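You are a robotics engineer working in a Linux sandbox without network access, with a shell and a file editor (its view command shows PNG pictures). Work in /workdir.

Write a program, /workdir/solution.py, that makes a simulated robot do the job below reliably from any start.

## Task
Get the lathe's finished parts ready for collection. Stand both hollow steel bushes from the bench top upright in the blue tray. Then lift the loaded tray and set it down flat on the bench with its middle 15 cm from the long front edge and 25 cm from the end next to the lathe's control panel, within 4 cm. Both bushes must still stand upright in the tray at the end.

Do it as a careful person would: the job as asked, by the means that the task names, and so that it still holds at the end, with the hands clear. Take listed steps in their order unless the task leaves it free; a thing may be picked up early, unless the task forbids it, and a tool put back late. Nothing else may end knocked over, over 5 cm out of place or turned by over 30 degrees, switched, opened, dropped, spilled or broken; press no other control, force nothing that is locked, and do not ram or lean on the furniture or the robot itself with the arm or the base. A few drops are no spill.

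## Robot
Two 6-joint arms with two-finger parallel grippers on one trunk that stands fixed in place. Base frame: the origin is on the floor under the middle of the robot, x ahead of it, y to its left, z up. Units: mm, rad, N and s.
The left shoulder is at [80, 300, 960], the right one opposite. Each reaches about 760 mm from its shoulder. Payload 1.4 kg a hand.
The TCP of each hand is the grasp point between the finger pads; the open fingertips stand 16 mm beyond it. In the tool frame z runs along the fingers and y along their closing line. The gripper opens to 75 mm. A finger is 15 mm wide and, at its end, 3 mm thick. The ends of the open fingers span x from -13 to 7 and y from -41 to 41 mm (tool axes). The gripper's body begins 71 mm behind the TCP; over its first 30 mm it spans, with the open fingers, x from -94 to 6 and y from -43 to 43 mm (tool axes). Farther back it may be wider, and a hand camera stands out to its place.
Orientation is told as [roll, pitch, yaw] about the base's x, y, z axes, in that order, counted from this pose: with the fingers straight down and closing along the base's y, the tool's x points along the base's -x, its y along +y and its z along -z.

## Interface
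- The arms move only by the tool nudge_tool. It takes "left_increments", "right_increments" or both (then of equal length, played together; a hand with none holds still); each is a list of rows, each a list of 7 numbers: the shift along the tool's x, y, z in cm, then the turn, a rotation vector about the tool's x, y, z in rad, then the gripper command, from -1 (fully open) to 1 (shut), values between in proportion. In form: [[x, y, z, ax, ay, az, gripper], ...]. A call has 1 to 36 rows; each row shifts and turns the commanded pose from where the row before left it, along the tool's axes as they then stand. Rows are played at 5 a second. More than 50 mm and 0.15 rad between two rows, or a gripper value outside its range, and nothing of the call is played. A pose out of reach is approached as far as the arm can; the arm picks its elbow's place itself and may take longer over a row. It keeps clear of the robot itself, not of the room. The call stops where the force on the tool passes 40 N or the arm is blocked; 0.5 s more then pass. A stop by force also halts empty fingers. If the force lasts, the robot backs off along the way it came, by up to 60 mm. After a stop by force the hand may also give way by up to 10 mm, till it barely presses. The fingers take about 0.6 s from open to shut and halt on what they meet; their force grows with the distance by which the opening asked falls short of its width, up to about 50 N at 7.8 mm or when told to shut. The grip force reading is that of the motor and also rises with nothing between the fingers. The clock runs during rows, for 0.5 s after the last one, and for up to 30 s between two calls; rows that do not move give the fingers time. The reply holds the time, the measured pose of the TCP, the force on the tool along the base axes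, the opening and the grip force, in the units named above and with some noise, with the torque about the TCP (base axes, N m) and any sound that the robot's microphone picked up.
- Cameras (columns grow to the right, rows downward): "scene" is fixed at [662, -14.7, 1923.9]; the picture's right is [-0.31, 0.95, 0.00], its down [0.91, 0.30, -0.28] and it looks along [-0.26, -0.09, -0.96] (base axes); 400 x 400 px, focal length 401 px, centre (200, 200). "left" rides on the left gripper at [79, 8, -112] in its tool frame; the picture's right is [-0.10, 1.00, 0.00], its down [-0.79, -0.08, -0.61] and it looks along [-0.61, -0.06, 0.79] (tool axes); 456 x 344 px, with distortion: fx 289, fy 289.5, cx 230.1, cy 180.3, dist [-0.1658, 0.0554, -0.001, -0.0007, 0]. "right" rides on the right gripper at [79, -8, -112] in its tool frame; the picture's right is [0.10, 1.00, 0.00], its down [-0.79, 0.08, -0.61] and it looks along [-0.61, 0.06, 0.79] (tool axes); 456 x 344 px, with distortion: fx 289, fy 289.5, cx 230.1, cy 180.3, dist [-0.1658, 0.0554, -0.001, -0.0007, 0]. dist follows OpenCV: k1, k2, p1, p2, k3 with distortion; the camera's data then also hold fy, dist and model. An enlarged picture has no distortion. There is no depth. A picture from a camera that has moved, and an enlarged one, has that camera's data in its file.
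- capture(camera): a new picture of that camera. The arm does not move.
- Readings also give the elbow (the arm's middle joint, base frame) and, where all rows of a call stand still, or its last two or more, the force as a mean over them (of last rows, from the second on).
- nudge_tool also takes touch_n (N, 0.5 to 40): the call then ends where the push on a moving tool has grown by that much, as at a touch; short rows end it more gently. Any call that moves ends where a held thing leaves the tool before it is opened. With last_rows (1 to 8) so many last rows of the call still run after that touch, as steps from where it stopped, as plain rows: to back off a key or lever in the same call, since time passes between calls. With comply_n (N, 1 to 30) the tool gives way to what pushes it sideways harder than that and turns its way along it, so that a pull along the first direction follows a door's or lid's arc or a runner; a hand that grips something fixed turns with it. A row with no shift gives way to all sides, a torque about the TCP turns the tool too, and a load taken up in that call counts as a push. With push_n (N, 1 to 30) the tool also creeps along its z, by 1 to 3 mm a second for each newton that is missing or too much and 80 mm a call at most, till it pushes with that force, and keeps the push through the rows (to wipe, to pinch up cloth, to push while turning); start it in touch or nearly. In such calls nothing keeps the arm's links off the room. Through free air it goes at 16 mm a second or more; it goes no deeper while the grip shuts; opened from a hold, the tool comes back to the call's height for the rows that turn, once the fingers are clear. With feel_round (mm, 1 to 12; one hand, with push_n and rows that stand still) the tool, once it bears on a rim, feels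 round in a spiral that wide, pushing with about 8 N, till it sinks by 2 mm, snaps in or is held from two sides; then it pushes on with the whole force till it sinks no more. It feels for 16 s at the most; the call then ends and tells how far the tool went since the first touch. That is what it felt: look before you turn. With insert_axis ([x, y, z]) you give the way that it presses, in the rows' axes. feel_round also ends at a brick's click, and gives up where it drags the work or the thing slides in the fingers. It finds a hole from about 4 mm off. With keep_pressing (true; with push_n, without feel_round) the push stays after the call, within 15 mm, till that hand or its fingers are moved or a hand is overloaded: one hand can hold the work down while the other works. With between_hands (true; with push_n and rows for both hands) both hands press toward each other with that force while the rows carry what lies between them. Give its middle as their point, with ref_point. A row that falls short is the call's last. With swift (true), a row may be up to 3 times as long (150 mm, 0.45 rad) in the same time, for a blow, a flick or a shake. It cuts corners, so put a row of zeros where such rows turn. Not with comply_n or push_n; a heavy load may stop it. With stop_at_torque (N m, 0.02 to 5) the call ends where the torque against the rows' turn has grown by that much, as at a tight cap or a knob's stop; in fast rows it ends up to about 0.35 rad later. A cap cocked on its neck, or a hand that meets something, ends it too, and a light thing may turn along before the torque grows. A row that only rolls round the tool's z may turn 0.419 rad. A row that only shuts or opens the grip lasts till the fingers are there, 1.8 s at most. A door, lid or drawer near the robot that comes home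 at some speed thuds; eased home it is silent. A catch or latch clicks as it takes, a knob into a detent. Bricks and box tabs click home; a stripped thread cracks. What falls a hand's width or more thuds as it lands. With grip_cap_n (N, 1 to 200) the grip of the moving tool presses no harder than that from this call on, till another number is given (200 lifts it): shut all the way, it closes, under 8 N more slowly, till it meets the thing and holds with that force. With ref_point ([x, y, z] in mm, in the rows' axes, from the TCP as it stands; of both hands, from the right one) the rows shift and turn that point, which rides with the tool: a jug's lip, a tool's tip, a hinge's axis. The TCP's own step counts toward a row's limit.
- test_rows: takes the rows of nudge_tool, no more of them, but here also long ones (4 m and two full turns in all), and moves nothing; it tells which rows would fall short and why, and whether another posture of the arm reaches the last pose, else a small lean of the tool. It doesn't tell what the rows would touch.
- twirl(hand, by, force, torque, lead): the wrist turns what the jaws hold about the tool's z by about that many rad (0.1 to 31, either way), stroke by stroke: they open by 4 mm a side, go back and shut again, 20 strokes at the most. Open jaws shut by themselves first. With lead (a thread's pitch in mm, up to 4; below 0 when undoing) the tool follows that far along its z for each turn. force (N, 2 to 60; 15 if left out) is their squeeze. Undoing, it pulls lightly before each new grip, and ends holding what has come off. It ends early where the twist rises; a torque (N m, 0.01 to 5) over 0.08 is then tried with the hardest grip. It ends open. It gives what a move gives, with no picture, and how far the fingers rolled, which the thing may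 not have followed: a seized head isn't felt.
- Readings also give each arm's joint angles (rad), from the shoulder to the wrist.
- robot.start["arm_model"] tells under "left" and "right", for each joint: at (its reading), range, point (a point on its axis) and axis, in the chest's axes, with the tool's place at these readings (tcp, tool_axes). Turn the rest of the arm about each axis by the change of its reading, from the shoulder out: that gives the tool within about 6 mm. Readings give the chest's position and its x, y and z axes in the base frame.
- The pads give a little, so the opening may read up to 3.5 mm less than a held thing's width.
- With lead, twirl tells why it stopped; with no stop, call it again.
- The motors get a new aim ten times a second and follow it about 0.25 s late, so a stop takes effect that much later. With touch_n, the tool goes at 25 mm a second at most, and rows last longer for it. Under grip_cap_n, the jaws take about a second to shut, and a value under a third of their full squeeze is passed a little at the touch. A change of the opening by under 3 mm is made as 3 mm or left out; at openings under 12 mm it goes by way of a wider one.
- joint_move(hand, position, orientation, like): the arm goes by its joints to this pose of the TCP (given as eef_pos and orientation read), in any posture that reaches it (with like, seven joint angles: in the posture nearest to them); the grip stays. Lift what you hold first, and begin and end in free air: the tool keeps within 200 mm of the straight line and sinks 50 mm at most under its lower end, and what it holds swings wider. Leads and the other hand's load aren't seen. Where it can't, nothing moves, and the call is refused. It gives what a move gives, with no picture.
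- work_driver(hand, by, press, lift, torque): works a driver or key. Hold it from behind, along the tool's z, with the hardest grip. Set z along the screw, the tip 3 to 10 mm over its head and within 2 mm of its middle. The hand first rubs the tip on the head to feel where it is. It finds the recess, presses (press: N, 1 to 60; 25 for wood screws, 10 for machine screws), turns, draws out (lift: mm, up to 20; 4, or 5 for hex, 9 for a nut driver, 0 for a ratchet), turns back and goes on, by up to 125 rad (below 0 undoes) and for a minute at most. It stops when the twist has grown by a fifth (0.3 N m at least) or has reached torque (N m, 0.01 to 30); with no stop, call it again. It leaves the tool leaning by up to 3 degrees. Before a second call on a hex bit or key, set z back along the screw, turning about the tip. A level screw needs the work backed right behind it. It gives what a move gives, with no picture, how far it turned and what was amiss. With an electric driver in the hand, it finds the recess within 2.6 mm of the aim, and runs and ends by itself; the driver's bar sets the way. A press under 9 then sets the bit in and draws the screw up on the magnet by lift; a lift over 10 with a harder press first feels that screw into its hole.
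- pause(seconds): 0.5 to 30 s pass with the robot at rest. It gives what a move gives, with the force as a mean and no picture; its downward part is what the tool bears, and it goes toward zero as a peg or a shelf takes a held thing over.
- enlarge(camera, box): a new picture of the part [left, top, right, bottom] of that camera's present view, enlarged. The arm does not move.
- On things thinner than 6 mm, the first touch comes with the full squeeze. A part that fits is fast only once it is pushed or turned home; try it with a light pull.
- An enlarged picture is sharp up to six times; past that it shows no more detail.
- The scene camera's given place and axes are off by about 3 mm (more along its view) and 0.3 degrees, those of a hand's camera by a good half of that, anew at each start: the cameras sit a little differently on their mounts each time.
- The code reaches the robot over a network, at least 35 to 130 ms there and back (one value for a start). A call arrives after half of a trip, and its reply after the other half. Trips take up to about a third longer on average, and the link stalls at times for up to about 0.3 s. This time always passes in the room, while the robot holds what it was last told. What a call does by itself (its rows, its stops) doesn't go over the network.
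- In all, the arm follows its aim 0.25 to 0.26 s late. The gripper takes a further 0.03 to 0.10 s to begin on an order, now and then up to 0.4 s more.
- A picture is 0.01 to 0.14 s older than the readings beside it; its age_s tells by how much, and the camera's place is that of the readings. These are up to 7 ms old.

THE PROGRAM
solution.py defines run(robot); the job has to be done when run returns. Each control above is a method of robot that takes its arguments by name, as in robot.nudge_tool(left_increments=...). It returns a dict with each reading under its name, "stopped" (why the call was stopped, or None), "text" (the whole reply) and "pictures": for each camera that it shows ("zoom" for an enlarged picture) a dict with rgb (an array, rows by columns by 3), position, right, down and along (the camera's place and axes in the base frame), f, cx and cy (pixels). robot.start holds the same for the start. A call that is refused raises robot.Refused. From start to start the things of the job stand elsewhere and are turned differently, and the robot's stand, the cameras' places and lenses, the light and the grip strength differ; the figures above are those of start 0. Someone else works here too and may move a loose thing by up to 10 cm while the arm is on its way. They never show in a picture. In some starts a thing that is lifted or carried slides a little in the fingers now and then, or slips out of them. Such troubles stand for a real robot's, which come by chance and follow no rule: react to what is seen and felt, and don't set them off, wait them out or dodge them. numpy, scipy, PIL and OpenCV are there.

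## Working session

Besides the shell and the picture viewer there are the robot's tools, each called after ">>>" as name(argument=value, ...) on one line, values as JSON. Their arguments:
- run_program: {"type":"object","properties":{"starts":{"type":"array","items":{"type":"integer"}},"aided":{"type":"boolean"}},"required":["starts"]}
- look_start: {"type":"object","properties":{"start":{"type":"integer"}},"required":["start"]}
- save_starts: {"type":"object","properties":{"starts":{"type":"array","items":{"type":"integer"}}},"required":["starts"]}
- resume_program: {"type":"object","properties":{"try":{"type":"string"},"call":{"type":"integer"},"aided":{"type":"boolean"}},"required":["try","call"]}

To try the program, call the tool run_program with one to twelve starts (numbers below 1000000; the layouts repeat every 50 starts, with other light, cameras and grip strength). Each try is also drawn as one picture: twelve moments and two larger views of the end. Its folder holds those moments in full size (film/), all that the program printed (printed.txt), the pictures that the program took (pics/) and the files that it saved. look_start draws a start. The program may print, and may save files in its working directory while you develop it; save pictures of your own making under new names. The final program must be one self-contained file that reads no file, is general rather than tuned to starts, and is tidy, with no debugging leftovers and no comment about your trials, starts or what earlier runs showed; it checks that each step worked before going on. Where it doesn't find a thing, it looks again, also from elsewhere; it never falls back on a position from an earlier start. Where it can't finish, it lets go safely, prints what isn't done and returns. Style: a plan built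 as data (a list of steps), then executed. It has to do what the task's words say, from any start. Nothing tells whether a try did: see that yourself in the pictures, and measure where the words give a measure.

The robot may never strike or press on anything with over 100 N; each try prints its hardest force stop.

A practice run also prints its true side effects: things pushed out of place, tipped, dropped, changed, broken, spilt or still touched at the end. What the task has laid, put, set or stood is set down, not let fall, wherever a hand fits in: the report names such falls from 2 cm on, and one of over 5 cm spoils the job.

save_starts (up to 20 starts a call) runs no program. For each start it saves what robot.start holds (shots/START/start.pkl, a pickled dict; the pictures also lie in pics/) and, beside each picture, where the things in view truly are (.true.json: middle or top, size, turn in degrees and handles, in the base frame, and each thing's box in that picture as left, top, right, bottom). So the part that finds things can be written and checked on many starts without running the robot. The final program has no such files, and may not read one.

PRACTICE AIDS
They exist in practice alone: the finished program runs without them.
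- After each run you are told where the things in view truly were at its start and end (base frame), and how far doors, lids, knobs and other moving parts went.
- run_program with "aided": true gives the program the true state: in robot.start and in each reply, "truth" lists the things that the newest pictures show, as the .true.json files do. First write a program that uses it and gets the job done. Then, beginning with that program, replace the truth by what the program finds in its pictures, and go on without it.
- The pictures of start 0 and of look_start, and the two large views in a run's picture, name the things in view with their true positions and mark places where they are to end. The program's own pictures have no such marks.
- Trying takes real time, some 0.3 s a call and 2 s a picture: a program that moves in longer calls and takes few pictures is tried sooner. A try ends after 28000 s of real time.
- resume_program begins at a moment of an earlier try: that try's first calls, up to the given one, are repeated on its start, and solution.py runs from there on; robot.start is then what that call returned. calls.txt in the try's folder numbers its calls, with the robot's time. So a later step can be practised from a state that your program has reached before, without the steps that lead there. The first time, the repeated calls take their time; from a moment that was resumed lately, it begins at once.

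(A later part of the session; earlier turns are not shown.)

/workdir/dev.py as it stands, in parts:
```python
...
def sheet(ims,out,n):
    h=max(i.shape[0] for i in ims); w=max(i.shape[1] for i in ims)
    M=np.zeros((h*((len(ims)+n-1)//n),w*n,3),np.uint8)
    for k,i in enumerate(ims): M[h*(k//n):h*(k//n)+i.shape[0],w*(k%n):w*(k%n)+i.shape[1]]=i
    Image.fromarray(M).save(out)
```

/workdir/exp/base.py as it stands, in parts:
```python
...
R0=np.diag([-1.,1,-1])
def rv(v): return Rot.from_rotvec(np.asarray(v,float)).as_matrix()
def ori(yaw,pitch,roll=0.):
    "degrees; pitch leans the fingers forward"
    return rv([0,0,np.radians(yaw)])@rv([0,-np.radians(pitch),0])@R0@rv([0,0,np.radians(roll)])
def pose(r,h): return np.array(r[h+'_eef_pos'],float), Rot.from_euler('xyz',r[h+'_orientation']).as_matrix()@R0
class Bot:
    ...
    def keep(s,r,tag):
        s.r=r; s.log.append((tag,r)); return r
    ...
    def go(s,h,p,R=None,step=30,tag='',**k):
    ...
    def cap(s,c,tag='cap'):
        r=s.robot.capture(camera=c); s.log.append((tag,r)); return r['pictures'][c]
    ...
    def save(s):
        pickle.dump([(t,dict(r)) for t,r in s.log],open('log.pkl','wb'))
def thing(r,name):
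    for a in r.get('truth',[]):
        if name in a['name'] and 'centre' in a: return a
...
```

>>> run_program(starts=[38], aided=true)

```text
start 38: the program ran to its end; ended at 80 s after 66 calls; force stops 0; side effects: none; picture: runs/007_start38/film.png
truly, at the start (base frame, mm): turned bush middle [543.0, -202.0, 900.0], turned 81.0 degrees; finished parts tray top [458.0, 106.0, 882.0], turned -76.0 degrees; coolant-wet bush middle [740.0, 284.0, 900.0], turned -142.0 degrees; finished parts tray middle [458.0, 106.0, 894.0], turned -76.0 degrees; inspection bench top [690.0, -160.0, 880.0], turned -90.0 degrees; parts scale tare button middle [644.0, -295.0, 899.0], slid to -0.0 (shut 0.0, open 2.0); batch card middle [650.0, -420.0, 881.0], turned -86.0 degrees; marker pen middle [660.0, 93.0, 889.0], turned -20.0 degrees; parts scale middle [730.0, -240.0, 889.0], turned -90.0 degrees; hex key set middle [660.0, -37.0, 894.0], turned -75.0 degrees
truly, at the end (base frame, mm): turned bush middle [543.0, -202.0, 900.0], turned 81.0 degrees; finished parts tray top [457.0, 106.0, 882.0], turned -76.0 degrees; coolant-wet bush middle [740.0, 284.0, 900.0], turned -142.0 degrees; finished parts tray middle [457.0, 106.0, 894.0], turned -76.0 degrees; inspection bench top [690.0, -160.0, 880.0], turned -90.0 degrees; marker pen middle [660.0, 93.0, 889.0], turned -20.0 degrees; inspection tray middle [910.0, 220.0, 894.0], turned -90.0 degrees; parts scale tare button middle [644.0, -295.0, 899.0], slid to -0.0 (shut 0.0, open 2.0); hex key set middle [660.0, -37.0, 894.0], turned -75.0 degrees; comparator plunger middle [843.0, -20.0, 1023.0], slid to -0.0 (shut 0.0, open 7.0); batch card middle [650.0, -420.0, 881.0], turned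 -86.0 degrees; length comparator middle [870.0, -20.0, 985.0], turned -90.0 degrees; calliper sliding jaw middle [1011.0, 48.0, 884.0], slid to -0.0 (shut 0.0, open 150.0); parts scale middle [730.0, -240.0, 889.0], turned -90.0 degrees
truly, parts that move: parts scale tare button slides from 0 (shut) to 2 (open) mm: -0 at the start, -0 to -0 on the way, -0 at the end; comparator plunger slides from 0 (shut) to 7 (open) mm: -0 at the start, -0 to -0 on the way, -0 at the end; calliper sliding jaw slides from 0 (shut) to 150 (open) mm: -0 at the start, -0 to -0 on the way, -0 at the end
90. 300. 875.] err [ 4.3 -0.6 65.5] rot [ 0.113 -1.719 -0.128] F [0.7, 0.6, 0.6] q [0.094, 0.766, 0.0, 1.703, -0.667, 1.662, -1.552] stop stopped in row 17 (left hand): the force on the tool changed by as much as was asked; the commanded pose now lies on the row's line, as far along as the tool got
     z [694.3, 299.4, 940.5]
   up left t=59.9 want [690. 300. 990.] err [ -1.3   0.1 -12.5] rot [ 0.115  1.776 -0.01 ] F [-1.0, 0.4, -3.6] q [0.094, 0.653, 0.0, 1.667, -0.454, 1.662, -1.545] stop None
pitch 75 roll -90 left t=61.5 want [690. 300. 990.] err [ 0.1 -3.8  1.8] rot [-145.775   -0.004   40.333] F [2.9, 0.2, -2.3] q [0.093, 0.654, 0.0, 1.709, -0.513, 1.665, -2.047] stop None
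   touch left t=62.5 want [690. 300. 875.] err [  0.   -2.4 116.5] rot [-145.795   -0.149   40.377] F [1.1, -0.5, -1.0] q [0.091, 0.654, 0.0, 1.709, -0.513, 1.665, -2.046] stop None
     z [690.0, 297.6, 991.5]
   up left t=63.3 want [690. 300. 990.] err [ 0.2 -3.2  1.3] rot [-145.795   -0.149   40.377] F [0.7, -0.1, -0.1] q [0.093, 0.654, 0.0, 1.709, -0.513, 1.665, -2.046] stop None
pitch 75 roll 45 left t=66.4 want [690. 300. 990.] err [ -1.6  -1.4 -12.5] rot [ 0.944  1.107 -0.039] F [7.8, -2.8, -1.8] q [0.07, 0.63, 0.0, 1.588, -0.365, 1.641, -0.782] stop None
   touch left t=70.3 want [690. 300. 875.] err [ 3.1 -1.4 56.1] rot [ 0.358 -1.482  0.081] F [2.2, -0.4, -0.2] q [0.07, 0.735, 0.0, 1.656, -0.585, 1.641, -0.775] stop stopped in row 16 (left hand): the force on the tool changed by as much as was asked; the commanded pose now lies on the row's line, as far along as the tool got
     z [693.1, 298.6, 931.1]
   up left t=71.5 want [690. 300. 990.] err [ -1.8   0.6 -12. ] rot [-0.109  1.473 -0.059] F [-3.0, -1.2, -2.8] q [0.063, 0.627, 0.0, 1.583, -0.351, 1.63, -0.766] stop None
pitch 75 roll -45 left t=74.9 want [690. 300. 990.] err [1.7 0.3 3.9] rot [-0.001  0.198  0.091] F [2.1, -0.8, 1.0] q [-0.066, 0.616, 0.0, 1.553, -0.333, 1.508, 0.768] stop None
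   touch left t=79.0 want [690. 300. 875.] err [ 0.5  1.1 58.3] rot [-0.484 -1.28   0.135] F [-1.2, -0.6, -0.7] q [-0.068, 0.723, 0.0, 1.667, -0.578, 1.504, 0.778] stop stopped in row 17 (left hand): the force on the tool changed by as much as was asked; the commanded pose now lies on the row's line, as far along as the tool got
     z [690.5, 301.1, 933.3]
   up left t=80.3 want [690. 300. 990.] err [ -2.   -1.  -12.1] rot [-0.21   1.389 -0.101] F [-5.7, 0.3, -3.1] q [-0.065, 0.628, 0.0, 1.583, -0.353, 1.506, 0.771] stop None
```

```bash
cd /workdir; grep -v "   up" runs/007_start38/printed.txt | cut -c1-210; cat >> dev.py <<'E'
def log(run): return pickle.load(open(f'runs/{run}/log.pkl','rb'))
def gam(i,g=0.7): return (255*(i/255.)**g).astype(np.uint8)
E
python3 -c "
from dev import *
L=dict(log('007_start38'))
sheet([cv2.resize(gam(L[z]['pictures']['zoom']['rgb'],0.55),None,fx=1.7,fy=1.7,interpolation=cv2.INTER_CUBIC) for z in ('z1','z2','z3','z4')],'pics/o.png',2)"
```

```text
 left t=1.6 want [ 330.  300. 1020.] err [-1.8  0.4 -0.3] rot [ 0.171 -0.172 -0.401] F [-4.9, -0.2, -3.2] q [0.002, 0.161, 0.0, 1.494, 1.484, 1.574, -0.005] stop None
 left t=4.4 want [ 640.  200. 1000.] err [-0.7  4.5  1.1] rot [-0.508  0.672  0.882] F [-7.5, 2.9, -0.1] q [0.162, 0.522, 0.0, 1.398, 0.183, 1.567, 0.01] stop None
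 left t=6.0 want [ 680.  200. 1000.] err [ 3.5 -2.5  6.9] rot [ 0.095 -0.9   -0.084] F [-1.8, -0.5, 2.1] q [0.159, 0.62, 0.0, 1.723, -0.785, 1.553, -0.003] stop None
 left t=9.6 want [ 680.  200. 1000.] err [ 0.5  1.  -0.4] rot [-0.427 -0.11  -0.267] F [-0.8, 1.0, 3.1] q [0.246, 0.717, 0.0, 1.778, -0.929, 1.635, -1.564] stop None
grip left 0.0 42.2 [1.6, -0.4, 1.2] None
 left t=14.4 want [ 680.  200. 1000.] err [  0.2   1.5 -11.5] rot [0.988 0.558 0.546] F [5.1, -0.7, -3.4] q [0.155, 0.634, 0.0, 1.752, -0.803, 1.56, -0.016] stop None
grip left 75.0 0.0 [-2.3, 0.6, -1.3] None
pitch 0 roll 0 left t=19.2 want [430. 300. 990.] err [ 0.8 -1.8  4. ] rot [-0.804 -1.488 -0.182] F [-0.9, -1.2, 0.1] q [-0.002, 0.567, 0.0, 1.031, 1.517, 1.557, -0.005] stop None
   touch left t=20.5 want [430. 300. 875.] err [  1.1  -1.9 115.3] rot [-0.575 -0.973 -0.291] F [-0.3, -0.5, -1.3] q [0.0, 0.576, 0.0, 1.037, 1.511, 1.56, -0.003] stop stopped in row 3 (left hand): the force on
     z [431.1, 298.1, 990.3]
pitch 40 roll 0 left t=23.2 want [600. 300. 990.] err [-2.9  0.6  2.4] rot [-0.     0.466  0.057] F [-5.3, -1.5, -1.6] q [-0.002, 0.593, 0.0, 1.11, 0.749, 1.571, 0.0] stop None
   touch left t=24.4 want [600. 300. 875.] err [ -3.    0.2 117.9] rot [-0.001  0.638  0.115] F [-2.1, 0.2, -1.1] q [0.0, 0.595, 0.0, 1.107, 0.754, 1.571, 0.0] stop stopped in row 2 (left hand): the force on th
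     z [597.0, 300.2, 992.9]
pitch 55 roll 0 left t=26.5 want [690. 300. 990.] err [-4.4  0.  -3.4] rot [0.066 0.798 0.093] F [-12.2, 0.0, -3.4] q [0.0, 0.775, 0.0, 0.979, 0.442, 1.573, 0.0] stop None
   touch left t=28.2 want [690. 300. 875.] err [ -1.5   0.1 101.6] rot [0.066 0.512 0.094] F [-2.5, 0.5, -0.2] q [0.0, 0.784, 0.0, 1.009, 0.4, 1.573, 0.0] stop stopped in row 5 (left hand): the force on the too
     z [688.5, 300.1, 976.6]
pitch 65 roll 0 left t=30.3 want [690. 300. 990.] err [  0.1  -0.4 -18.3] rot [ 0.052  2.089 -0.012] F [11.6, -0.5, 0.7] q [0.0, 0.688, 0.0, 1.297, 0.058, 1.571, 0.0] stop None
   touch left t=34.0 want [690. 300. 875.] err [ 1.3 -0.3 52.2] rot [ 0.    -1.005  0.   ] F [-1.9, -0.5, 0.1] q [0.0, 0.726, 0.0, 1.461, -0.195, 1.571, 0.0] stop stopped in row 15 (left hand): the force on the
     z [691.3, 299.7, 927.2]
pitch 75 roll 0 left t=36.3 want [690. 300. 990.] err [0.5 0.6 1.8] rot [ 0.076  0.401 -0.01 ] F [9.2, -0.2, 0.2] q [-0.002, 0.607, 0.0, 1.518, -0.286, 1.569, -0.002] stop None
   touch left t=39.7 want [690. 300. 875.] err [ 1.5  0.7 80.9] rot [ 0.096 -1.376  0.102] F [0.2, 0.3, -0.2] q [-0.002, 0.663, 0.0, 1.611, -0.468, 1.571, -0.002] stop stopped in row 13 (left hand): the force o
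     z [691.5, 300.7, 955.9]
pitch 85 roll 0 left t=41.9 want [690. 300. 990.] err [1.7 0.7 5.8] rot [ 0.065 -0.371 -0.003] F [1.2, -0.7, 0.9] q [-0.002, 0.614, 0.0, 1.677, -0.641, 1.569, -0.002] stop None
   touch left t=44.3 want [690. 300. 875.] err [  0.9  -0.8 107. ] rot [ 0.05  -2.033 -0.002] F [0.9, 0.1, -0.5] q [0.002, 0.644, 0.0, 1.719, -0.74, 1.571, -0.002] stop stopped in row 8 (left hand): the force o
     z [690.9, 299.2, 982.0]
pitch 85 roll 90 left t=48.6 want [690. 300. 990.] err [ 0.6  3.6 21.8] rot [-0.573 -1.517 -0.004] F [0.9, -0.2, 3.4] q [0.087, 0.665, 0.0, 1.737, -0.77, 1.656, -1.555] stop None
   touch left t=52.6 want [690. 300. 875.] err [ 1.9  1.6 78. ] rot [-0.231 -2.777 -0.063] F [0.5, 0.1, -0.9] q [0.091, 0.824, 0.0, 1.765, -0.977, 1.66, -1.564] stop stopped in row 16 (left hand): the force on 
     z [691.9, 301.6, 953.0]
pitch 75 roll 90 left t=54.8 want [690. 300. 990.] err [-0.1  1.   0.1] rot [ 0.172  0.172 -0.069] F [-1.3, 0.0, -4.2] q [0.091, 0.639, 0.0, 1.662, -0.463, 1.658, -1.55] stop None
   touch left t=58.8 want [690. 300. 875.] err [ 4.3 -0.6 65.5] rot [ 0.113 -1.719 -0.128] F [0.7, 0.6, 0.6] q [0.094, 0.766, 0.0, 1.703, -0.667, 1.662, -1.552] stop stopped in row 17 (left hand): the force on 
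     z [694.3, 299.4, 940.5]
pitch 75 roll -90 left t=61.5 want [690. 300. 990.] err [ 0.1 -3.8  1.8] rot [-145.775   -0.004   40.333] F [2.9, 0.2, -2.3] q [0.093, 0.654, 0.0, 1.709, -0.513, 1.665, -2.047] stop None
   touch left t=62.5 want [690. 300. 875.] err [  0.   -2.4 116.5] rot [-145.795   -0.149   40.377] F [1.1, -0.5, -1.0] q [0.091, 0.654, 0.0, 1.709, -0.513, 1.665, -2.046] stop None
     z [690.0, 297.6, 991.5]
pitch 75 roll 45 left t=66.4 want [690. 300. 990.] err [ -1.6  -1.4 -12.5] rot [ 0.944  1.107 -0.039] F [7.8, -2.8, -1.8] q [0.07, 0.63, 0.0, 1.588, -0.365, 1.641, -0.782] stop None
   touch left t=70.3 want [690. 300. 875.] err [ 3.1 -1.4 56.1] rot [ 0.358 -1.482  0.081] F [2.2, -0.4, -0.2] q [0.07, 0.735, 0.0, 1.656, -0.585, 1.641, -0.775] stop stopped in row 16 (left hand): the force on
     z [693.1, 298.6, 931.1]
pitch 75 roll -45 left t=74.9 want [690. 300. 990.] err [1.7 0.3 3.9] rot [-0.001  0.198  0.091] F [2.1, -0.8, 1.0] q [-0.066, 0.616, 0.0, 1.553, -0.333, 1.508, 0.768] stop None
   touch left t=79.0 want [690. 300. 875.] err [ 0.5  1.1 58.3] rot [-0.484 -1.28   0.135] F [-1.2, -0.6, -0.7] q [-0.068, 0.723, 0.0, 1.667, -0.578, 1.504, 0.778] stop stopped in row 17 (left hand): the force 
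     z [690.5, 301.1, 933.3]
```

View /workdir/pics/o.png

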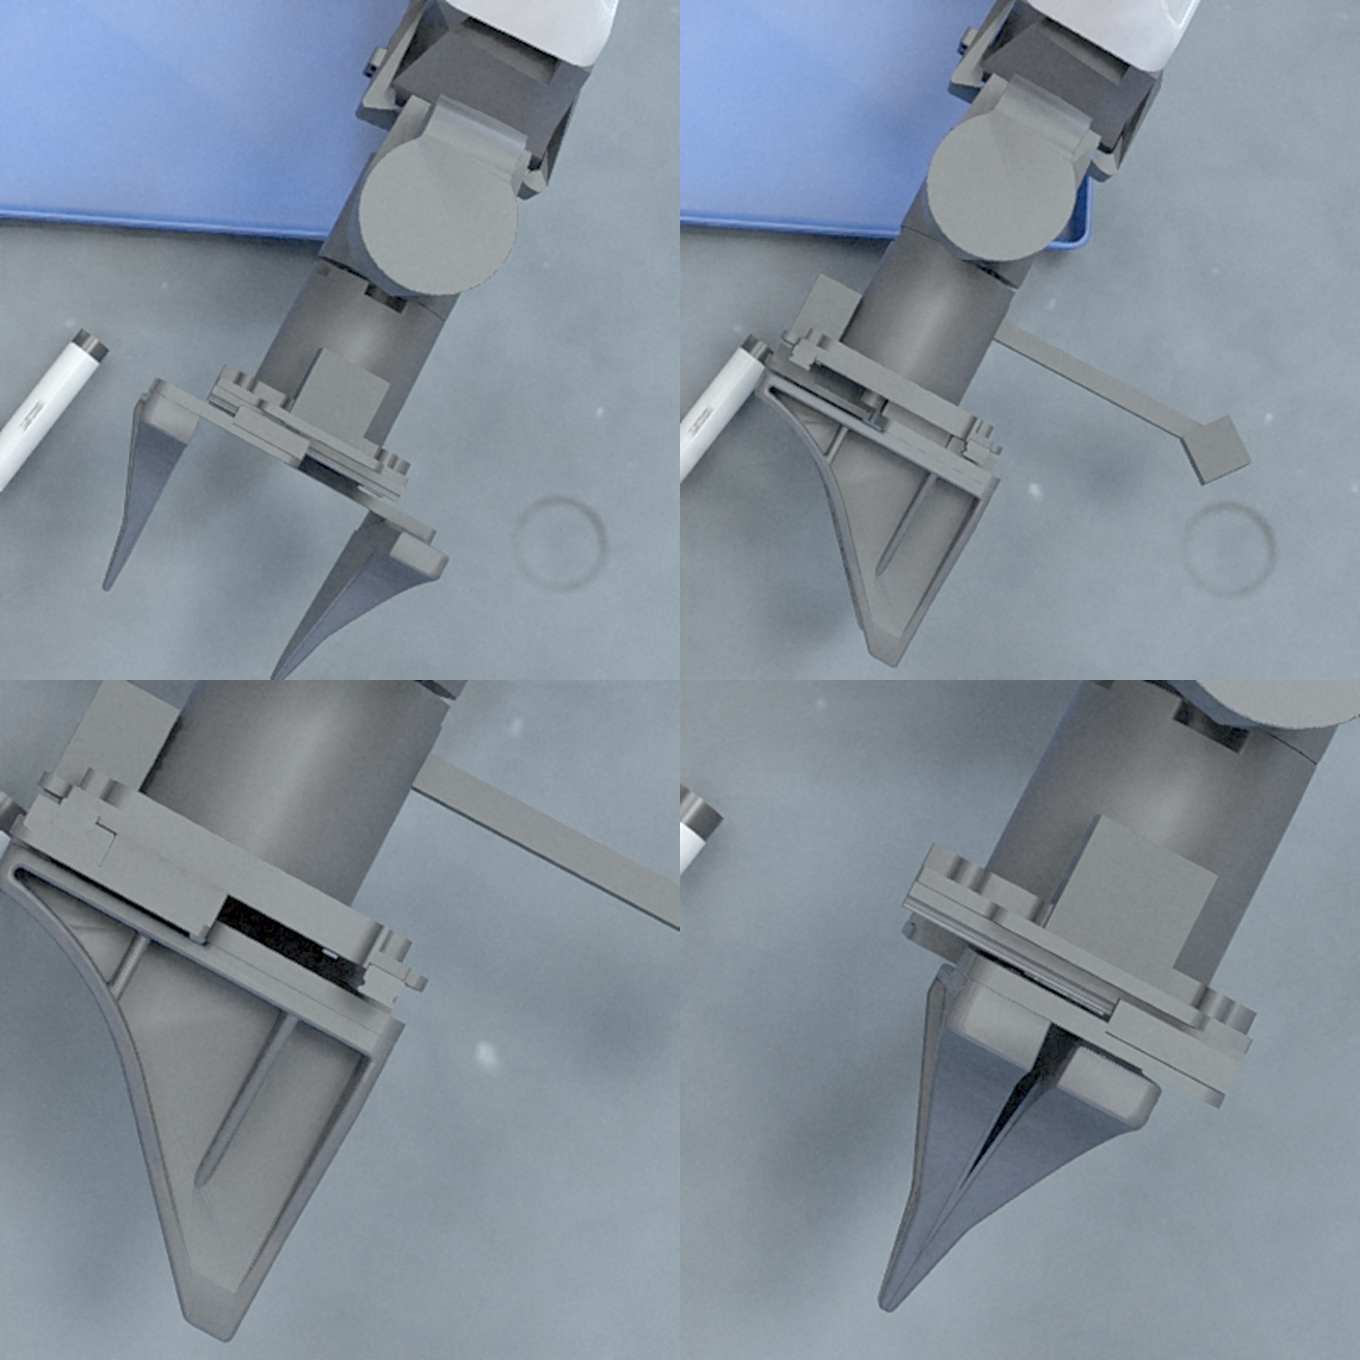

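```bash
cd /workdir; cat > exp/e3.py <<'E'
class Bot2(Bot):
    def __init__(s,robot):
        super().__init__(robot); s.cmd={h:pose(s.r,h) for h in ('left','right')}
    def rows(s,h,p,R,step=30,ang=0.12):
        p0,Ra=s.cmd[h]; w=Rot.from_matrix(Ra.T@R).as_rotvec()
        n=int(max(1,np.ceil(np.linalg.norm(p-p0)/step),np.ceil(np.linalg.norm(w)/ang)))
        out=[]
        for i in range(n):
            Ri=Ra@rv(w*i/n)
            out.append([*map(float,Ri.T@(p-p0)/n/10),*map(float,w/n),s.g[h]])
        s.cmd[h]=(p,R)
        return out
    def jm(s,h,p,R):
        r=s.keep(s.robot.joint_move(hand=h,position=list(map(float,p)),orientation=list(map(float,Rot.from_matrix(R@R0).as_euler('xyz')))),'jm')
        s.cmd[h]=(np.array(p,float),R); q,Q=pose(r,h)
        print('jm',r['time'],q-p,np.degrees(Rot.from_matrix(Q@R.T).as_rotvec()),r['stopped'])
def run(robot):
    b=Bot2(robot); L='left'
    T=np.array(thing(robot.start,'tray')['centre'])
    b.go(L,[330,300,1020],ori(0,10))
    b.jm(L,[400,300,1020],ori(0,20))
    for i in range(3): b.go(L,[400,300,1020],ori(0,20),tag='still')
    for d in ([0,0,40],[0,0,-40],[0,0,-40],[0,0,40],[40,0,0],[-40,0,0],[0,40,0],[0,-40,0],[0,0,5],[0,0,5],[0,0,-5],[0,0,-5]):
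        b.go(L,b.cmd[L][0]+d,ori(0,20),tag=str(d))
    for h,sg in (('left',1),('right',-1)):
        if h=='right': b.go(h,b.cmd[h][0]+[0,0,140],ori(0,10)); b.jm(h,[400,-300,1020],ori(0,20))
        J=np.array([60,300*sg,0.]); d=T-J; az=np.degrees(np.arctan2(d[1],d[0])); D=np.hypot(*d[:2])
        for pitch,back,z,dyaw in ((10,40,1080,0),(20,60,1050,0),(30,90,1020,0),(45,130,980,0),(45,130,960,25),(45,130,960,-25),(55,160,960,0),(20,60,1050,50),(20,60,1050,-50),(30,90,1020,0)):
            a=np.radians(az+dyaw); P=np.array([T[0]-back*np.cos(a),T[1]-back*np.sin(a),z])
            b.go(h,P,ori(az+dyaw,pitch),tag='view'); b.cap(h,'view '+h)
        b.go(h,[400,300*sg,1020],ori(0,20))
    b.go(L,[650,300,1000],ori(0,70,0))
    b.go(L,[700,300,1000],ori(0,80,90))
    for x in (780,800,810,820,830,840): b.go(L,[x,300,980],ori(0,80,90),tag='reach')
    b.go(L,[700,300,1000],ori(0,80,90))
    b.save()
E
cat exp/base.py exp/e3.py > solution.py
```

```text
(no output)
```

>>> run_program(starts=[13,29,42], aided=true)

```text
start 13: the program ran to its end; ended at 76 s after 70 calls; force stops 0; side effects: none; picture: runs/008_start13/film.png
truly, at the start (base frame, mm): turned bush middle [558.0, -323.0, 900.0], turned 87.0 degrees; finished parts tray top [588.0, -109.0, 882.0], turned -99.0 degrees; coolant-wet bush middle [751.0, -11.0, 900.0], turned 102.0 degrees; finished parts tray middle [588.0, -109.0, 894.0], turned -99.0 degrees; inspection bench top [740.0, -410.0, 880.0], turned -90.0 degrees
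truly, at the end (base frame, mm): turned bush middle [558.0, -323.0, 900.0], turned 87.0 degrees; finished parts tray top [588.0, -109.0, 882.0], turned -99.0 degrees; coolant-wet bush middle [751.0, -11.0, 900.0], turned 102.0 degrees; finished parts tray middle [588.0, -109.0, 894.0], turned -99.0 degrees; inspection bench top [740.0, -410.0, 880.0], turned -90.0 degrees; parts scale tare button middle [694.0, -545.0, 899.0], slid to -0.0 (shut 0.0, open 2.0)
truly, parts that move: parts scale tare button slides from 0 (shut) to 2 (open) mm: -0 at the start, -0 to -0 on the way, -0 at the end; comparator plunger slides from 0 (shut) to 7 (open) mm: -0 at the start, -0 to -0 on the way, -0 at the end
 437.542 -163.427  960.   ] err [-73.042 -71.373 -43.7  ] rot [  1.184  -5.151 -10.783] F [1.0, 2.9, 2.3] q [0.246, -0.449, 0.0, 2.773, -0.234, 1.648, 0.042] stop None
view right t=54.7 want [ 567.368 -165.341 1050.   ] err [-87.268 -94.859 -30.4  ] rot [  1.345  -5.719 -10.94 ] F [-8.1, 1.2, -4.1] q [0.061, 0.421, 0.0, 1.155, 1.258, 1.278, -0.937] stop None
view right t=58.4 want [ 536.098  -78.898 1050.   ] err [-70.298 -92.602 -30.8  ] rot [  1.316  -5.427 -10.287] F [-6.4, -4.0, -2.9] q [0.346, 0.457, 0.0, 1.101, 1.307, 1.89, 1.018] stop None
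view right t=60.7 want [ 503.367 -139.615 1020.   ] err [-76.867 -83.985 -39.7  ] rot [  0.73   -5.111 -10.968] F [-0.8, 1.3, -0.5] q [0.22, 0.005, 0.0, 1.894, 0.634, 1.616, 0.047] stop None
 right t=62.8 want [ 400. -300. 1020.] err [-99.2 -64.6 -50. ] rot [  0.682  -6.002 -10.74 ] F [2.7, 0.6, 2.6] q [-0.291, -0.339, 0.0, 2.164, 0.867, 1.506, -0.084] stop None
 left t=65.2 want [ 650.  300. 1000.] err [-243.   233.1  -53.1] rot [-2.324 -5.654 22.166] F [-4.4, -2.2, 1.1] q [-0.721, -0.003, 0.0, 2.562, -0.71, 1.23, -0.033] stop None
 left t=68.6 want [ 700.  300. 1000.] err [-245.6  254.4  -46.4] rot [-2.599 -6.092 22.829] F [-1.2, -0.1, 2.9] q [-0.529, 0.384, 0.0, 2.564, -1.295, 1.433, -1.518] stop None
reach left t=69.9 want [780. 300. 980.] err [-248.5  283.5  -33.8] rot [-2.236 -6.882 22.267] F [-4.9, -1.7, 1.5] q [-0.496, 0.606, 0.0, 2.208, -1.178, 1.457, -1.517] stop None
reach left t=70.7 want [800. 300. 980.] err [-250.3  291.1  -30.6] rot [-2.214 -6.995 22.27 ] F [-4.2, -1.9, 2.3] q [-0.492, 0.641, 0.0, 2.115, -1.121, 1.461, -1.517] stop None
reach left t=71.5 want [810. 300. 980.] err [-251.7  294.4  -29.6] rot [-2.236 -6.882 22.267] F [-3.2, -0.9, 1.7] q [-0.489, 0.66, 0.0, 2.07, -1.094, 1.463, -1.517] stop None
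reach left t=72.3 want [820. 300. 980.] err [-251.6  299.5  -29.5] rot [-2.236 -6.882 22.267] F [-4.2, -2.3, 2.0] q [-0.489, 0.684, 0.0, 2.014, -1.065, 1.464, -1.517] stop None
reach left t=73.2 want [830. 300. 980.] err [-253.2  303.7  -28.3] rot [-2.214 -6.995 22.27 ] F [-6.1, -3.2, 2.9] q [-0.487, 0.705, 0.0, 1.967, -1.037, 1.464, -1.517] stop None
reach left t=74.0 want [840. 300. 980.] err [-253.9  307.4  -26.3] rot [-2.214 -6.995 22.27 ] F [-4.7, -2.3, 3.4] q [-0.485, 0.726, 0.0, 1.915, -1.007, 1.468, -1.517] stop None
 left t=75.6 want [ 700.  300. 1000.] err [-242.5  254.1  -49.8] rot [-2.631 -5.387 22.635] F [4.2, 1.2, -3.7] q [-0.525, 0.393, 0.0, 2.552, -1.279, 1.433, -1.52] stop None

start 29: the program ran to its end; ended at 73 s after 70 calls; force stops 0; side effects: none; picture: runs/008_start29/film.png
truly, at the start (base frame, mm): turned bush middle [651.0, -273.0, 900.0], turned 151.0 degrees; finished parts tray top [566.0, -90.0, 882.0], turned 92.0 degrees; coolant-wet bush middle [761.0, 174.0, 900.0], turned 83.0 degrees; finished parts tray middle [566.0, -90.0, 894.0], turned 92.0 degrees; inspection bench top [690.0, -360.0, 880.0], turned -90.0 degrees; parts scale tare button middle [644.0, -495.0, 899.0], slid to -0.0 (shut 0.0, open 2.0); hex key set middle [737.0, -210.0, 894.0], turned -75.0 degrees; parts scale middle [730.0, -440.0, 889.0], turned -90.0 degrees
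truly, at the end (base frame, mm): turned bush middle [651.0, -273.0, 900.0], turned 151.0 degrees; finished parts tray top [566.0, -90.0, 882.0], turned 92.0 degrees; coolant-wet bush middle [761.0, 174.0, 900.0], turned 83.0 degrees; finished parts tray middle [566.0, -90.0, 894.0], turned 92.0 degrees; inspection bench top [690.0, -360.0, 880.0], turned -90.0 degrees; parts scale tare button middle [644.0, -495.0, 899.0], slid to -0.0 (shut 0.0, open 2.0); batch card middle [650.0, -620.0, 881.0], turned -86.0 degrees; parts scale middle [730.0, -440.0, 889.0], turned -90.0 degrees
truly, parts that move: parts scale tare button slides from 0 (shut) to 2 (open) mm: -0 at the start, -0 to -0 on the way, -0 at the end; comparator plunger slides from 0 (shut) to 7 (open) mm: -0 at the start, -0 to -0 on the way, -0 at the end
want [ 418.221 -151.331  960.   ] err [-59.821 -74.169 -41.9  ] rot [  1.087  -4.774 -11.31 ] F [2.2, 2.4, 1.4] q [0.281, -0.475, 0.0, 2.773, -0.201, 1.649, 0.038] stop None
view right t=53.0 want [ 547.997 -147.235 1050.   ] err [ -73.797 -100.465  -28.4  ] rot [  1.337  -5.461 -11.819] F [-9.4, 0.1, -5.3] q [0.093, 0.408, 0.0, 1.166, 1.267, 1.281, -0.937] stop None
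view right t=56.6 want [ 512.76   -62.332 1050.   ] err [-54.66  -96.668 -29.5  ] rot [  1.486  -5.342 -11.07 ] F [-2.0, -1.7, -2.0] q [0.38, 0.447, 0.0, 1.11, 1.311, 1.892, 1.021] stop None
view right t=58.8 want [ 482.875 -124.499 1020.   ] err [-62.275 -88.001 -37.8  ] rot [  0.908  -4.967 -11.5  ] F [5.0, 3.1, 4.2] q [0.253, -0.007, 0.0, 1.895, 0.644, 1.614, 0.044] stop None
 right t=60.9 want [ 400. -300. 1020.] err [-92.5 -70.1 -47.4] rot [  0.663  -5.318 -11.574] F [0.8, 0.0, 2.0] q [-0.302, -0.297, 0.0, 2.121, 0.881, 1.51, -0.082] stop None
 left t=63.2 want [ 650.  300. 1000.] err [-212.8  224.8  -44.6] rot [-1.808 -5.597 21.327] F [-2.2, -1.3, 2.7] q [-0.637, 0.04, 0.0, 2.477, -0.675, 1.3, -0.023] stop None
 left t=66.6 want [ 700.  300. 1000.] err [-217.5  242.5  -41.7] rot [-2.818 -5.214 21.718] F [-3.9, -1.5, 3.8] q [-0.463, 0.393, 0.0, 2.48, -1.206, 1.48, -1.515] stop None
reach left t=67.8 want [780. 300. 980.] err [-219.7  272.   -28. ] rot [-2.343 -6.577 21.345] F [-6.2, -1.4, 1.2] q [-0.443, 0.628, 0.0, 2.112, -1.1, 1.494, -1.515] stop None
reach left t=68.5 want [800. 300. 980.] err [-221.9  279.5  -25.7] rot [-2.343 -6.577 21.345] F [-6.8, -1.4, 1.4] q [-0.442, 0.668, 0.0, 2.018, -1.045, 1.496, -1.515] stop None
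reach left t=69.3 want [810. 300. 980.] err [-222.9  283.7  -25.5] rot [-2.343 -6.577 21.345] F [-7.5, -3.8, 3.1] q [-0.442, 0.691, 0.0, 1.967, -1.018, 1.496, -1.515] stop None
reach left t=70.0 want [820. 300. 980.] err [-223.4  287.5  -23.8] rot [-2.322 -6.69  21.348] F [-6.2, -2.1, 1.9] q [-0.44, 0.716, 0.0, 1.915, -0.99, 1.497, -1.515] stop None
reach left t=70.8 want [830. 300. 980.] err [-223.8  291.4  -22.3] rot [-2.322 -6.69  21.348] F [-5.6, -2.3, 1.9] q [-0.438, 0.738, 0.0, 1.857, -0.956, 1.497, -1.515] stop None
reach left t=71.6 want [840. 300. 980.] err [-225.4  294.2  -21.4] rot [-2.343 -6.577 21.345] F [-4.9, -1.9, 1.5] q [-0.436, 0.759, 0.0, 1.81, -0.93, 1.501, -1.515] stop None
 left t=73.2 want [ 700.  300. 1000.] err [-214.   243.4  -45. ] rot [-2.694 -5.25  21.716] F [3.6, 1.0, -3.1] q [-0.459, 0.414, 0.0, 2.466, -1.215, 1.484, -1.515] stop None

start 42: the program ran to its end; ended at 74 s after 70 calls; force stops 0; side effects: none; picture: runs/008_start42/film.png
truly, at the start (base frame, mm): turned bush middle [591.0, -246.0, 900.0], turned 90.0 degrees; finished parts tray top [562.0, -42.0, 882.0], turned -85.0 degrees; coolant-wet bush middle [657.0, 201.0, 900.0], turned -169.0 degrees; finished parts tray middle [562.0, -42.0, 894.0], turned -85.0 degrees; inspection bench top [740.0, -360.0, 880.0], turned -90.0 degrees
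truly, at the end (base frame, mm): turned bush middle [591.0, -246.0, 900.0], turned 90.0 degrees; finished parts tray top [562.0, -42.0, 882.0], turned -85.0 degrees; coolant-wet bush middle [657.0, 201.0, 900.0], turned -169.0 degrees; finished parts tray middle [562.0, -42.0, 894.0], turned -85.0 degrees; inspection bench top [740.0, -360.0, 880.0], turned -90.0 degrees; parts scale tare button middle [694.0, -495.0, 899.0], slid to -0.0 (shut 0.0, open 2.0)
truly, parts that move: parts scale tare button slides from 0 (shut) to 2 (open) mm: -0 at the start, -0 to -0 on the way, -0 at the end; comparator plunger slides from 0 (shut) to 7 (open) mm: -0 at the start, -0 to -0 on the way, -0 at the end
137  960.   ] err [-63.794 -94.563 -42.2  ] rot [  1.143  -5.099 -14.029] F [3.3, 3.4, 1.8] q [0.349, -0.464, 0.0, 2.772, -0.213, 1.682, 0.051] stop None
view right t=52.9 want [ 548.708 -100.509 1050.   ] err [ -75.708 -126.691  -30.3  ] rot [  1.404  -5.236 -14.327] F [-8.4, -0.4, -4.3] q [0.145, 0.417, 0.0, 1.157, 1.265, 1.29, -0.923] stop None
view right t=56.6 want [ 506.688  -18.75  1050.   ] err [ -53.488 -121.85   -30.6  ] rot [  1.644  -5.295 -13.762] F [-8.2, -5.9, -5.8] q [0.426, 0.456, 0.0, 1.101, 1.312, 1.897, 1.031] stop None
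view right t=58.8 want [ 481.953  -83.14  1020.   ] err [ -65.053 -110.86   -37.5  ] rot [  1.202  -4.909 -14.04 ] F [4.2, 1.9, 1.6] q [0.305, -0.003, 0.0, 1.89, 0.644, 1.621, 0.056] stop None
 right t=61.1 want [ 400. -300. 1020.] err [-110.5  -86.   -46.8] rot [  0.781  -5.541 -14.094] F [4.3, -0.9, 2.9] q [-0.394, -0.346, 0.0, 2.154, 0.897, 1.485, -0.124] stop None
 left t=63.5 want [ 650.  300. 1000.] err [-177.3  196.5  -37.4] rot [-1.644 -5.267 18.753] F [-5.2, -1.9, 1.3] q [-0.513, 0.075, 0.0, 2.398, -0.634, 1.377, -0.009] stop None
 left t=66.8 want [ 700.  300. 1000.] err [-179.3  215.   -34.1] rot [-2.099 -5.132 19.516] F [-4.5, -1.0, 3.8] q [-0.358, 0.421, 0.0, 2.379, -1.136, 1.546, -1.522] stop None
reach left t=68.0 want [780. 300. 980.] err [-183.7  241.4  -19.7] rot [-1.92  -6.261 19.253] F [-7.5, -3.1, 3.1] q [-0.356, 0.651, 0.0, 2.011, -1.018, 1.545, -1.522] stop None
reach left t=68.8 want [800. 300. 980.] err [-183.9  246.8  -18.2] rot [-1.926 -6.259 19.139] F [-4.9, -0.8, 2.0] q [-0.353, 0.7, 0.0, 1.906, -0.963, 1.546, -1.522] stop None
reach left t=69.6 want [810. 300. 980.] err [-184.6  249.3  -17.9] rot [-1.942 -6.2   19.023] F [-5.7, -1.5, 0.1] q [-0.351, 0.724, 0.0, 1.857, -0.937, 1.546, -1.522] stop None
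reach left t=70.4 want [820. 300. 980.] err [-185.   253.2  -16.5] rot [-1.942 -6.2   19.023] F [-6.1, -2.9, 1.9] q [-0.351, 0.75, 0.0, 1.799, -0.908, 1.546, -1.522] stop None
reach left t=71.2 want [830. 300. 980.] err [-185.3  256.6  -15.3] rot [-1.942 -6.2   19.023] F [-5.5, -2.1, 2.8] q [-0.351, 0.777, 0.0, 1.742, -0.874, 1.546, -1.522] stop None
reach left t=72.0 want [840. 300. 980.] err [-185.5  259.5  -13.7] rot [-1.926 -6.312 18.968] F [-0.7, -0.2, 0.1] q [-0.351, 0.803, 0.0, 1.684, -0.843, 1.546, -1.522] stop None
 left t=73.5 want [ 700.  300. 1000.] err [-176.   213.7  -37.7] rot [-2.113 -4.776 19.22 ] F [4.9, 0.6, -3.5] q [-0.354, 0.435, 0.0, 2.367, -1.133, 1.546, -1.522] stop None
```

```bash
cd /workdir; head -27 runs/008_start42/printed.txt | cut -c1-200 | sed 's/ F \[[^]]*\]//'; python3 -c "
from dev import *
L=log('008_start42')
for t,r in L[17:24]:
    if 'time' in r: print([l for l in r['text'].split('\n') if not l.startswith(('left_','right_','chest'))])
"
```

```text
 left t=1.6 want [ 330.  300. 1020.] err [ 0.9  0.6 -3.1] rot [-0.113  0.489 -0.019] q [-0.003, 0.019, 0.0, 1.644, 1.311, 1.569, -0.002] stop None
jm 2.4 [-3.3  0.7 -0.1] [ 0.     0.233 -0.115] None
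still left t=3.2 want [ 400.  300. 1020.] err [-3.3  0.7  0. ] rot [0.    0.233 0.   ] q [-0.002, 0.103, 0.0, 1.555, 1.138, 1.571, -0.002] stop None
still left t=4.0 want [ 400.  300. 1020.] err [-3.2  0.7  0. ] rot [0.    0.233 0.   ] q [-0.002, 0.103, 0.0, 1.555, 1.138, 1.571, -0.002] stop None
still left t=4.8 want [ 400.  300. 1020.] err [-3.2  0.7  0. ] rot [0.    0.233 0.   ] q [-0.002, 0.103, 0.0, 1.553, 1.138, 1.571, -0.002] stop None
[0, 0, 40] left t=5.8 want [ 400.  300. 1060.] err [-1.9  0.7 -0.1] rot [-0.    -0.283 -0.115] q [-0.002, 0.138, 0.0, 1.353, 1.295, 1.571, -0.002] stop None
[0, 0, -40] left t=6.8 want [ 400.  300. 1020.] err [ 0.5  0.6 -1.6] rot [0.    0.405 0.   ] q [-0.002, 0.12, 0.0, 1.541, 1.138, 1.571, -0.002] stop None
[0, 0, -40] left t=7.8 want [400. 300. 980.] err [ 0.5  0.9 -1.3] rot [0.    0.577 0.   ] q [-0.002, 0.113, 0.0, 1.707, 0.983, 1.571, -0.002] stop None
[0, 0, 40] left t=8.7 want [ 400.  300. 1020.] err [-1.6  1.1 -4. ] rot [0.    0.405 0.   ] q [-0.003, 0.112, 0.0, 1.562, 1.126, 1.571, -0.003] stop None
[40, 0, 0] left t=9.7 want [ 440.  300. 1020.] err [-2.   1.  -0.7] rot [ 0.    -0.283  0.   ] q [-0.002, 0.258, 0.0, 1.374, 1.154, 1.571, -0.002] stop None
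[-40, 0, 0] left t=10.7 want [ 400.  300. 1020.] err [ 1.4  1.1 -1.8] rot [0.    0.405 0.   ] q [-0.003, 0.124, 0.0, 1.538, 1.138, 1.571, -0.003] stop None
[0, 40, 0] left t=11.7 want [ 400.  340. 1020.] err [-2.  -1.4 -3.6] rot [0.215 0.692 0.192] q [-0.117, 0.124, 0.0, 1.545, 1.136, 1.536, -0.108] stop None
[0, -40, 0] left t=12.8 want [ 400.  300. 1020.] err [-0.3  1.1 -3.7] rot [-0.107  0.691 -0.21 ] q [-0.005, 0.122, 0.0, 1.546, 1.136, 1.566, -0.009] stop None
[0, 0, 5] left t=13.6 want [ 400.  300. 1025.] err [-1.7  1.1 -7. ] rot [-0.215  0.978 -0.248] q [-0.005, 0.122, 0.0, 1.539, 1.148, 1.564, -0.009] stop None
[0, 0, 5] left t=14.3 want [ 400.  300. 1030.] err [-0.5  0.9 -5. ] rot [-0.215  0.52  -0.249] q [-0.005, 0.124, 0.0, 1.511, 1.168, 1.566, -0.007] stop None
[0, 0, -5] left t=15.1 want [ 400.  300. 1025.] err [ 0.5  0.6 -0.7] rot [-0.215  0.291 -0.25 ] q [-0.003, 0.122, 0.0, 1.515, 1.159, 1.566, -0.005] stop None
[0, 0, -5] left t=15.9 want [ 400.  300. 1020.] err [ 0.   0.6 -1.8] rot [-0.215  0.634 -0.249] q [-0.003, 0.122, 0.0, 1.539, 1.141, 1.566, -0.005] stop None
view left t=17.8 want [ 528.943  -19.479 1080.   ] err [-74.343 176.679 -30.7  ] rot [-2.127 -5.642 18.767] q [0.351, 0.614, 0.0, 0.716, 1.532, 1.6, 0.075] stop None
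view left t=18.9 want [ 512.414   -8.218 1050.   ] err [-70.014 170.418 -35.8  ] rot [-1.749 -5.276 18.933] q [0.358, 0.283, 0.0, 1.382, 1.033, 1.62, 0.077] stop None
view left t=20.0 want [ 487.621    8.673 1020.   ] err [-71.821 160.827 -39.   ] rot [-1.851 -5.005 18.832] q [0.37, 0.019, 0.0, 1.876, 0.634, 1.635, 0.079] stop None
view left t=21.2 want [454.563  31.194 980.   ] err [-73.863 149.006 -41.7  ] rot [-1.946 -4.846 19.079] q [0.398, -0.265, 0.0, 2.435, 0.099, 1.676, 0.082] stop None
view left t=22.7 want [433.696 -21.068 960.   ] err [-55.096 145.468 -41.   ] rot [-2.049 -5.658 18.5  ] q [0.707, -0.028, 0.0, 2.281, 0.202, 2.183, 0.66] stop None
view left t=24.9 want [495.562  69.741 960.   ] err [-88.362 157.759 -41.4  ] rot [-1.744 -5.716 19.208] q [0.056, -0.124, 0.0, 2.388, 0.096, 1.127, -0.482] stop None
view left t=26.4 want [429.77   48.085 960.   ] err [-75.47  139.415 -44.2  ] rot [-1.514 -5.407 18.615] q [0.435, -0.422, 0.0, 2.766, -0.253, 1.721, 0.068] stop None
view left t=28.9 want [ 504.248  -58.271 1050.   ] err [-57.648 169.071 -31.1  ] rot [-1.405 -6.035 18.347] q [0.504, 0.485, 0.0, 1.061, 1.328, 1.925, 1.065] stop None
view left t=32.6 want [ 556.005   17.7   1050.   ] err [-84.705 182.4   -31.3  ] rot [-1.719 -5.848 18.989] q [0.213, 0.417, 0.0, 1.166, 1.239, 1.304, -0.899] stop None
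view left t=34.9 want [ 487.621    8.673 1020.   ] err [-72.621 161.627 -40.1  ] rot [-1.606 -4.802 18.695] q [0.37, 0.021, 0.0, 1.876, 0.635, 1.635, 0.075] stop None
['time: 17.8', 'left hand out of reach, approached as far as the arm can: row 6 (row 6: joint 4 at its end (1 is at the shoulder); short by 19.0 mm and 0.035 rad)', "left joints allow a turn about the tool's z of: [2.094, -1.92]"]
['time: 18.9', "left joints allow a turn about the tool's z of: [2.094, -1.92]"]
['time: 20.0', "left joints allow a turn about the tool's z of: [2.269, -1.92]"]
['time: 21.2', "left joints allow a turn about the tool's z of: [2.094, -2.094]"]
```

```bash
cd /workdir; cat > kinfit.py <<'E'
from dev import *
exec(open('exp/base.py').read())
from scipy.optimize import least_squares
D=[]
for run in ('007_start38','008_start13','008_start29','008_start42'):
    for t,r in log(run):
        if 'left_eef_pos' in r:
            for h in ('left','right'): D.append((h,np.array(r[h+'_joint angles']),*pose(r,h)))
def fk(h,q,k):
    s=1 if h=='left' else -1
    R=rv([0,0,-s*q[0]]); p=np.array([60,300*s,960.])+R@[k[0],0,0]
    R=R@rv([0,q[1],0]); p=p+R@[0,0,k[1]]
    R=R@rv([0,q[3],0]); p=p+R@[-k[2],0,k[3]]
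    R=R@rv([0,q[4],0]); p=p+R@[0,0,k[4]]
    R=R@rv([-s*(q[5]-np.pi/2),0,0])@rv([0,0,-s*q[6]])
    return p+R@[k[5],k[7],k[6]],R
def res(k):
    o=[]
    for h,q,p,R in D[::3]:
        a,A=fk(h,q,k); o+=[*(a-p),*(200*Rot.from_matrix(A@R.T).as_rotvec())]
    return np.array(o)
r=least_squares(res,[20,264,60,245,73,42,167,0]); print(r.x,np.abs(r.fun.reshape(-1,6)).max(0),r.fun.std())
E
python3 kinfit.py; python3 -c "
from dev import *
L=[r['pictures'][t.split()[1]]['rgb'] for t,r in log('008_start42') if t.startswith('view ')]
sheet([cv2.resize(i,None,fx=.6,fy=.6,interpolation=cv2.INTER_AREA) for i in L],'pics/o.png',5)"
```

```text
[ 20.01  264.091  59.94  245.047  74.146  44.052 166.129  -0.025] [0.619 0.693 0.933 0.464 0.655 0.59 ] 0.22769663676055374
```

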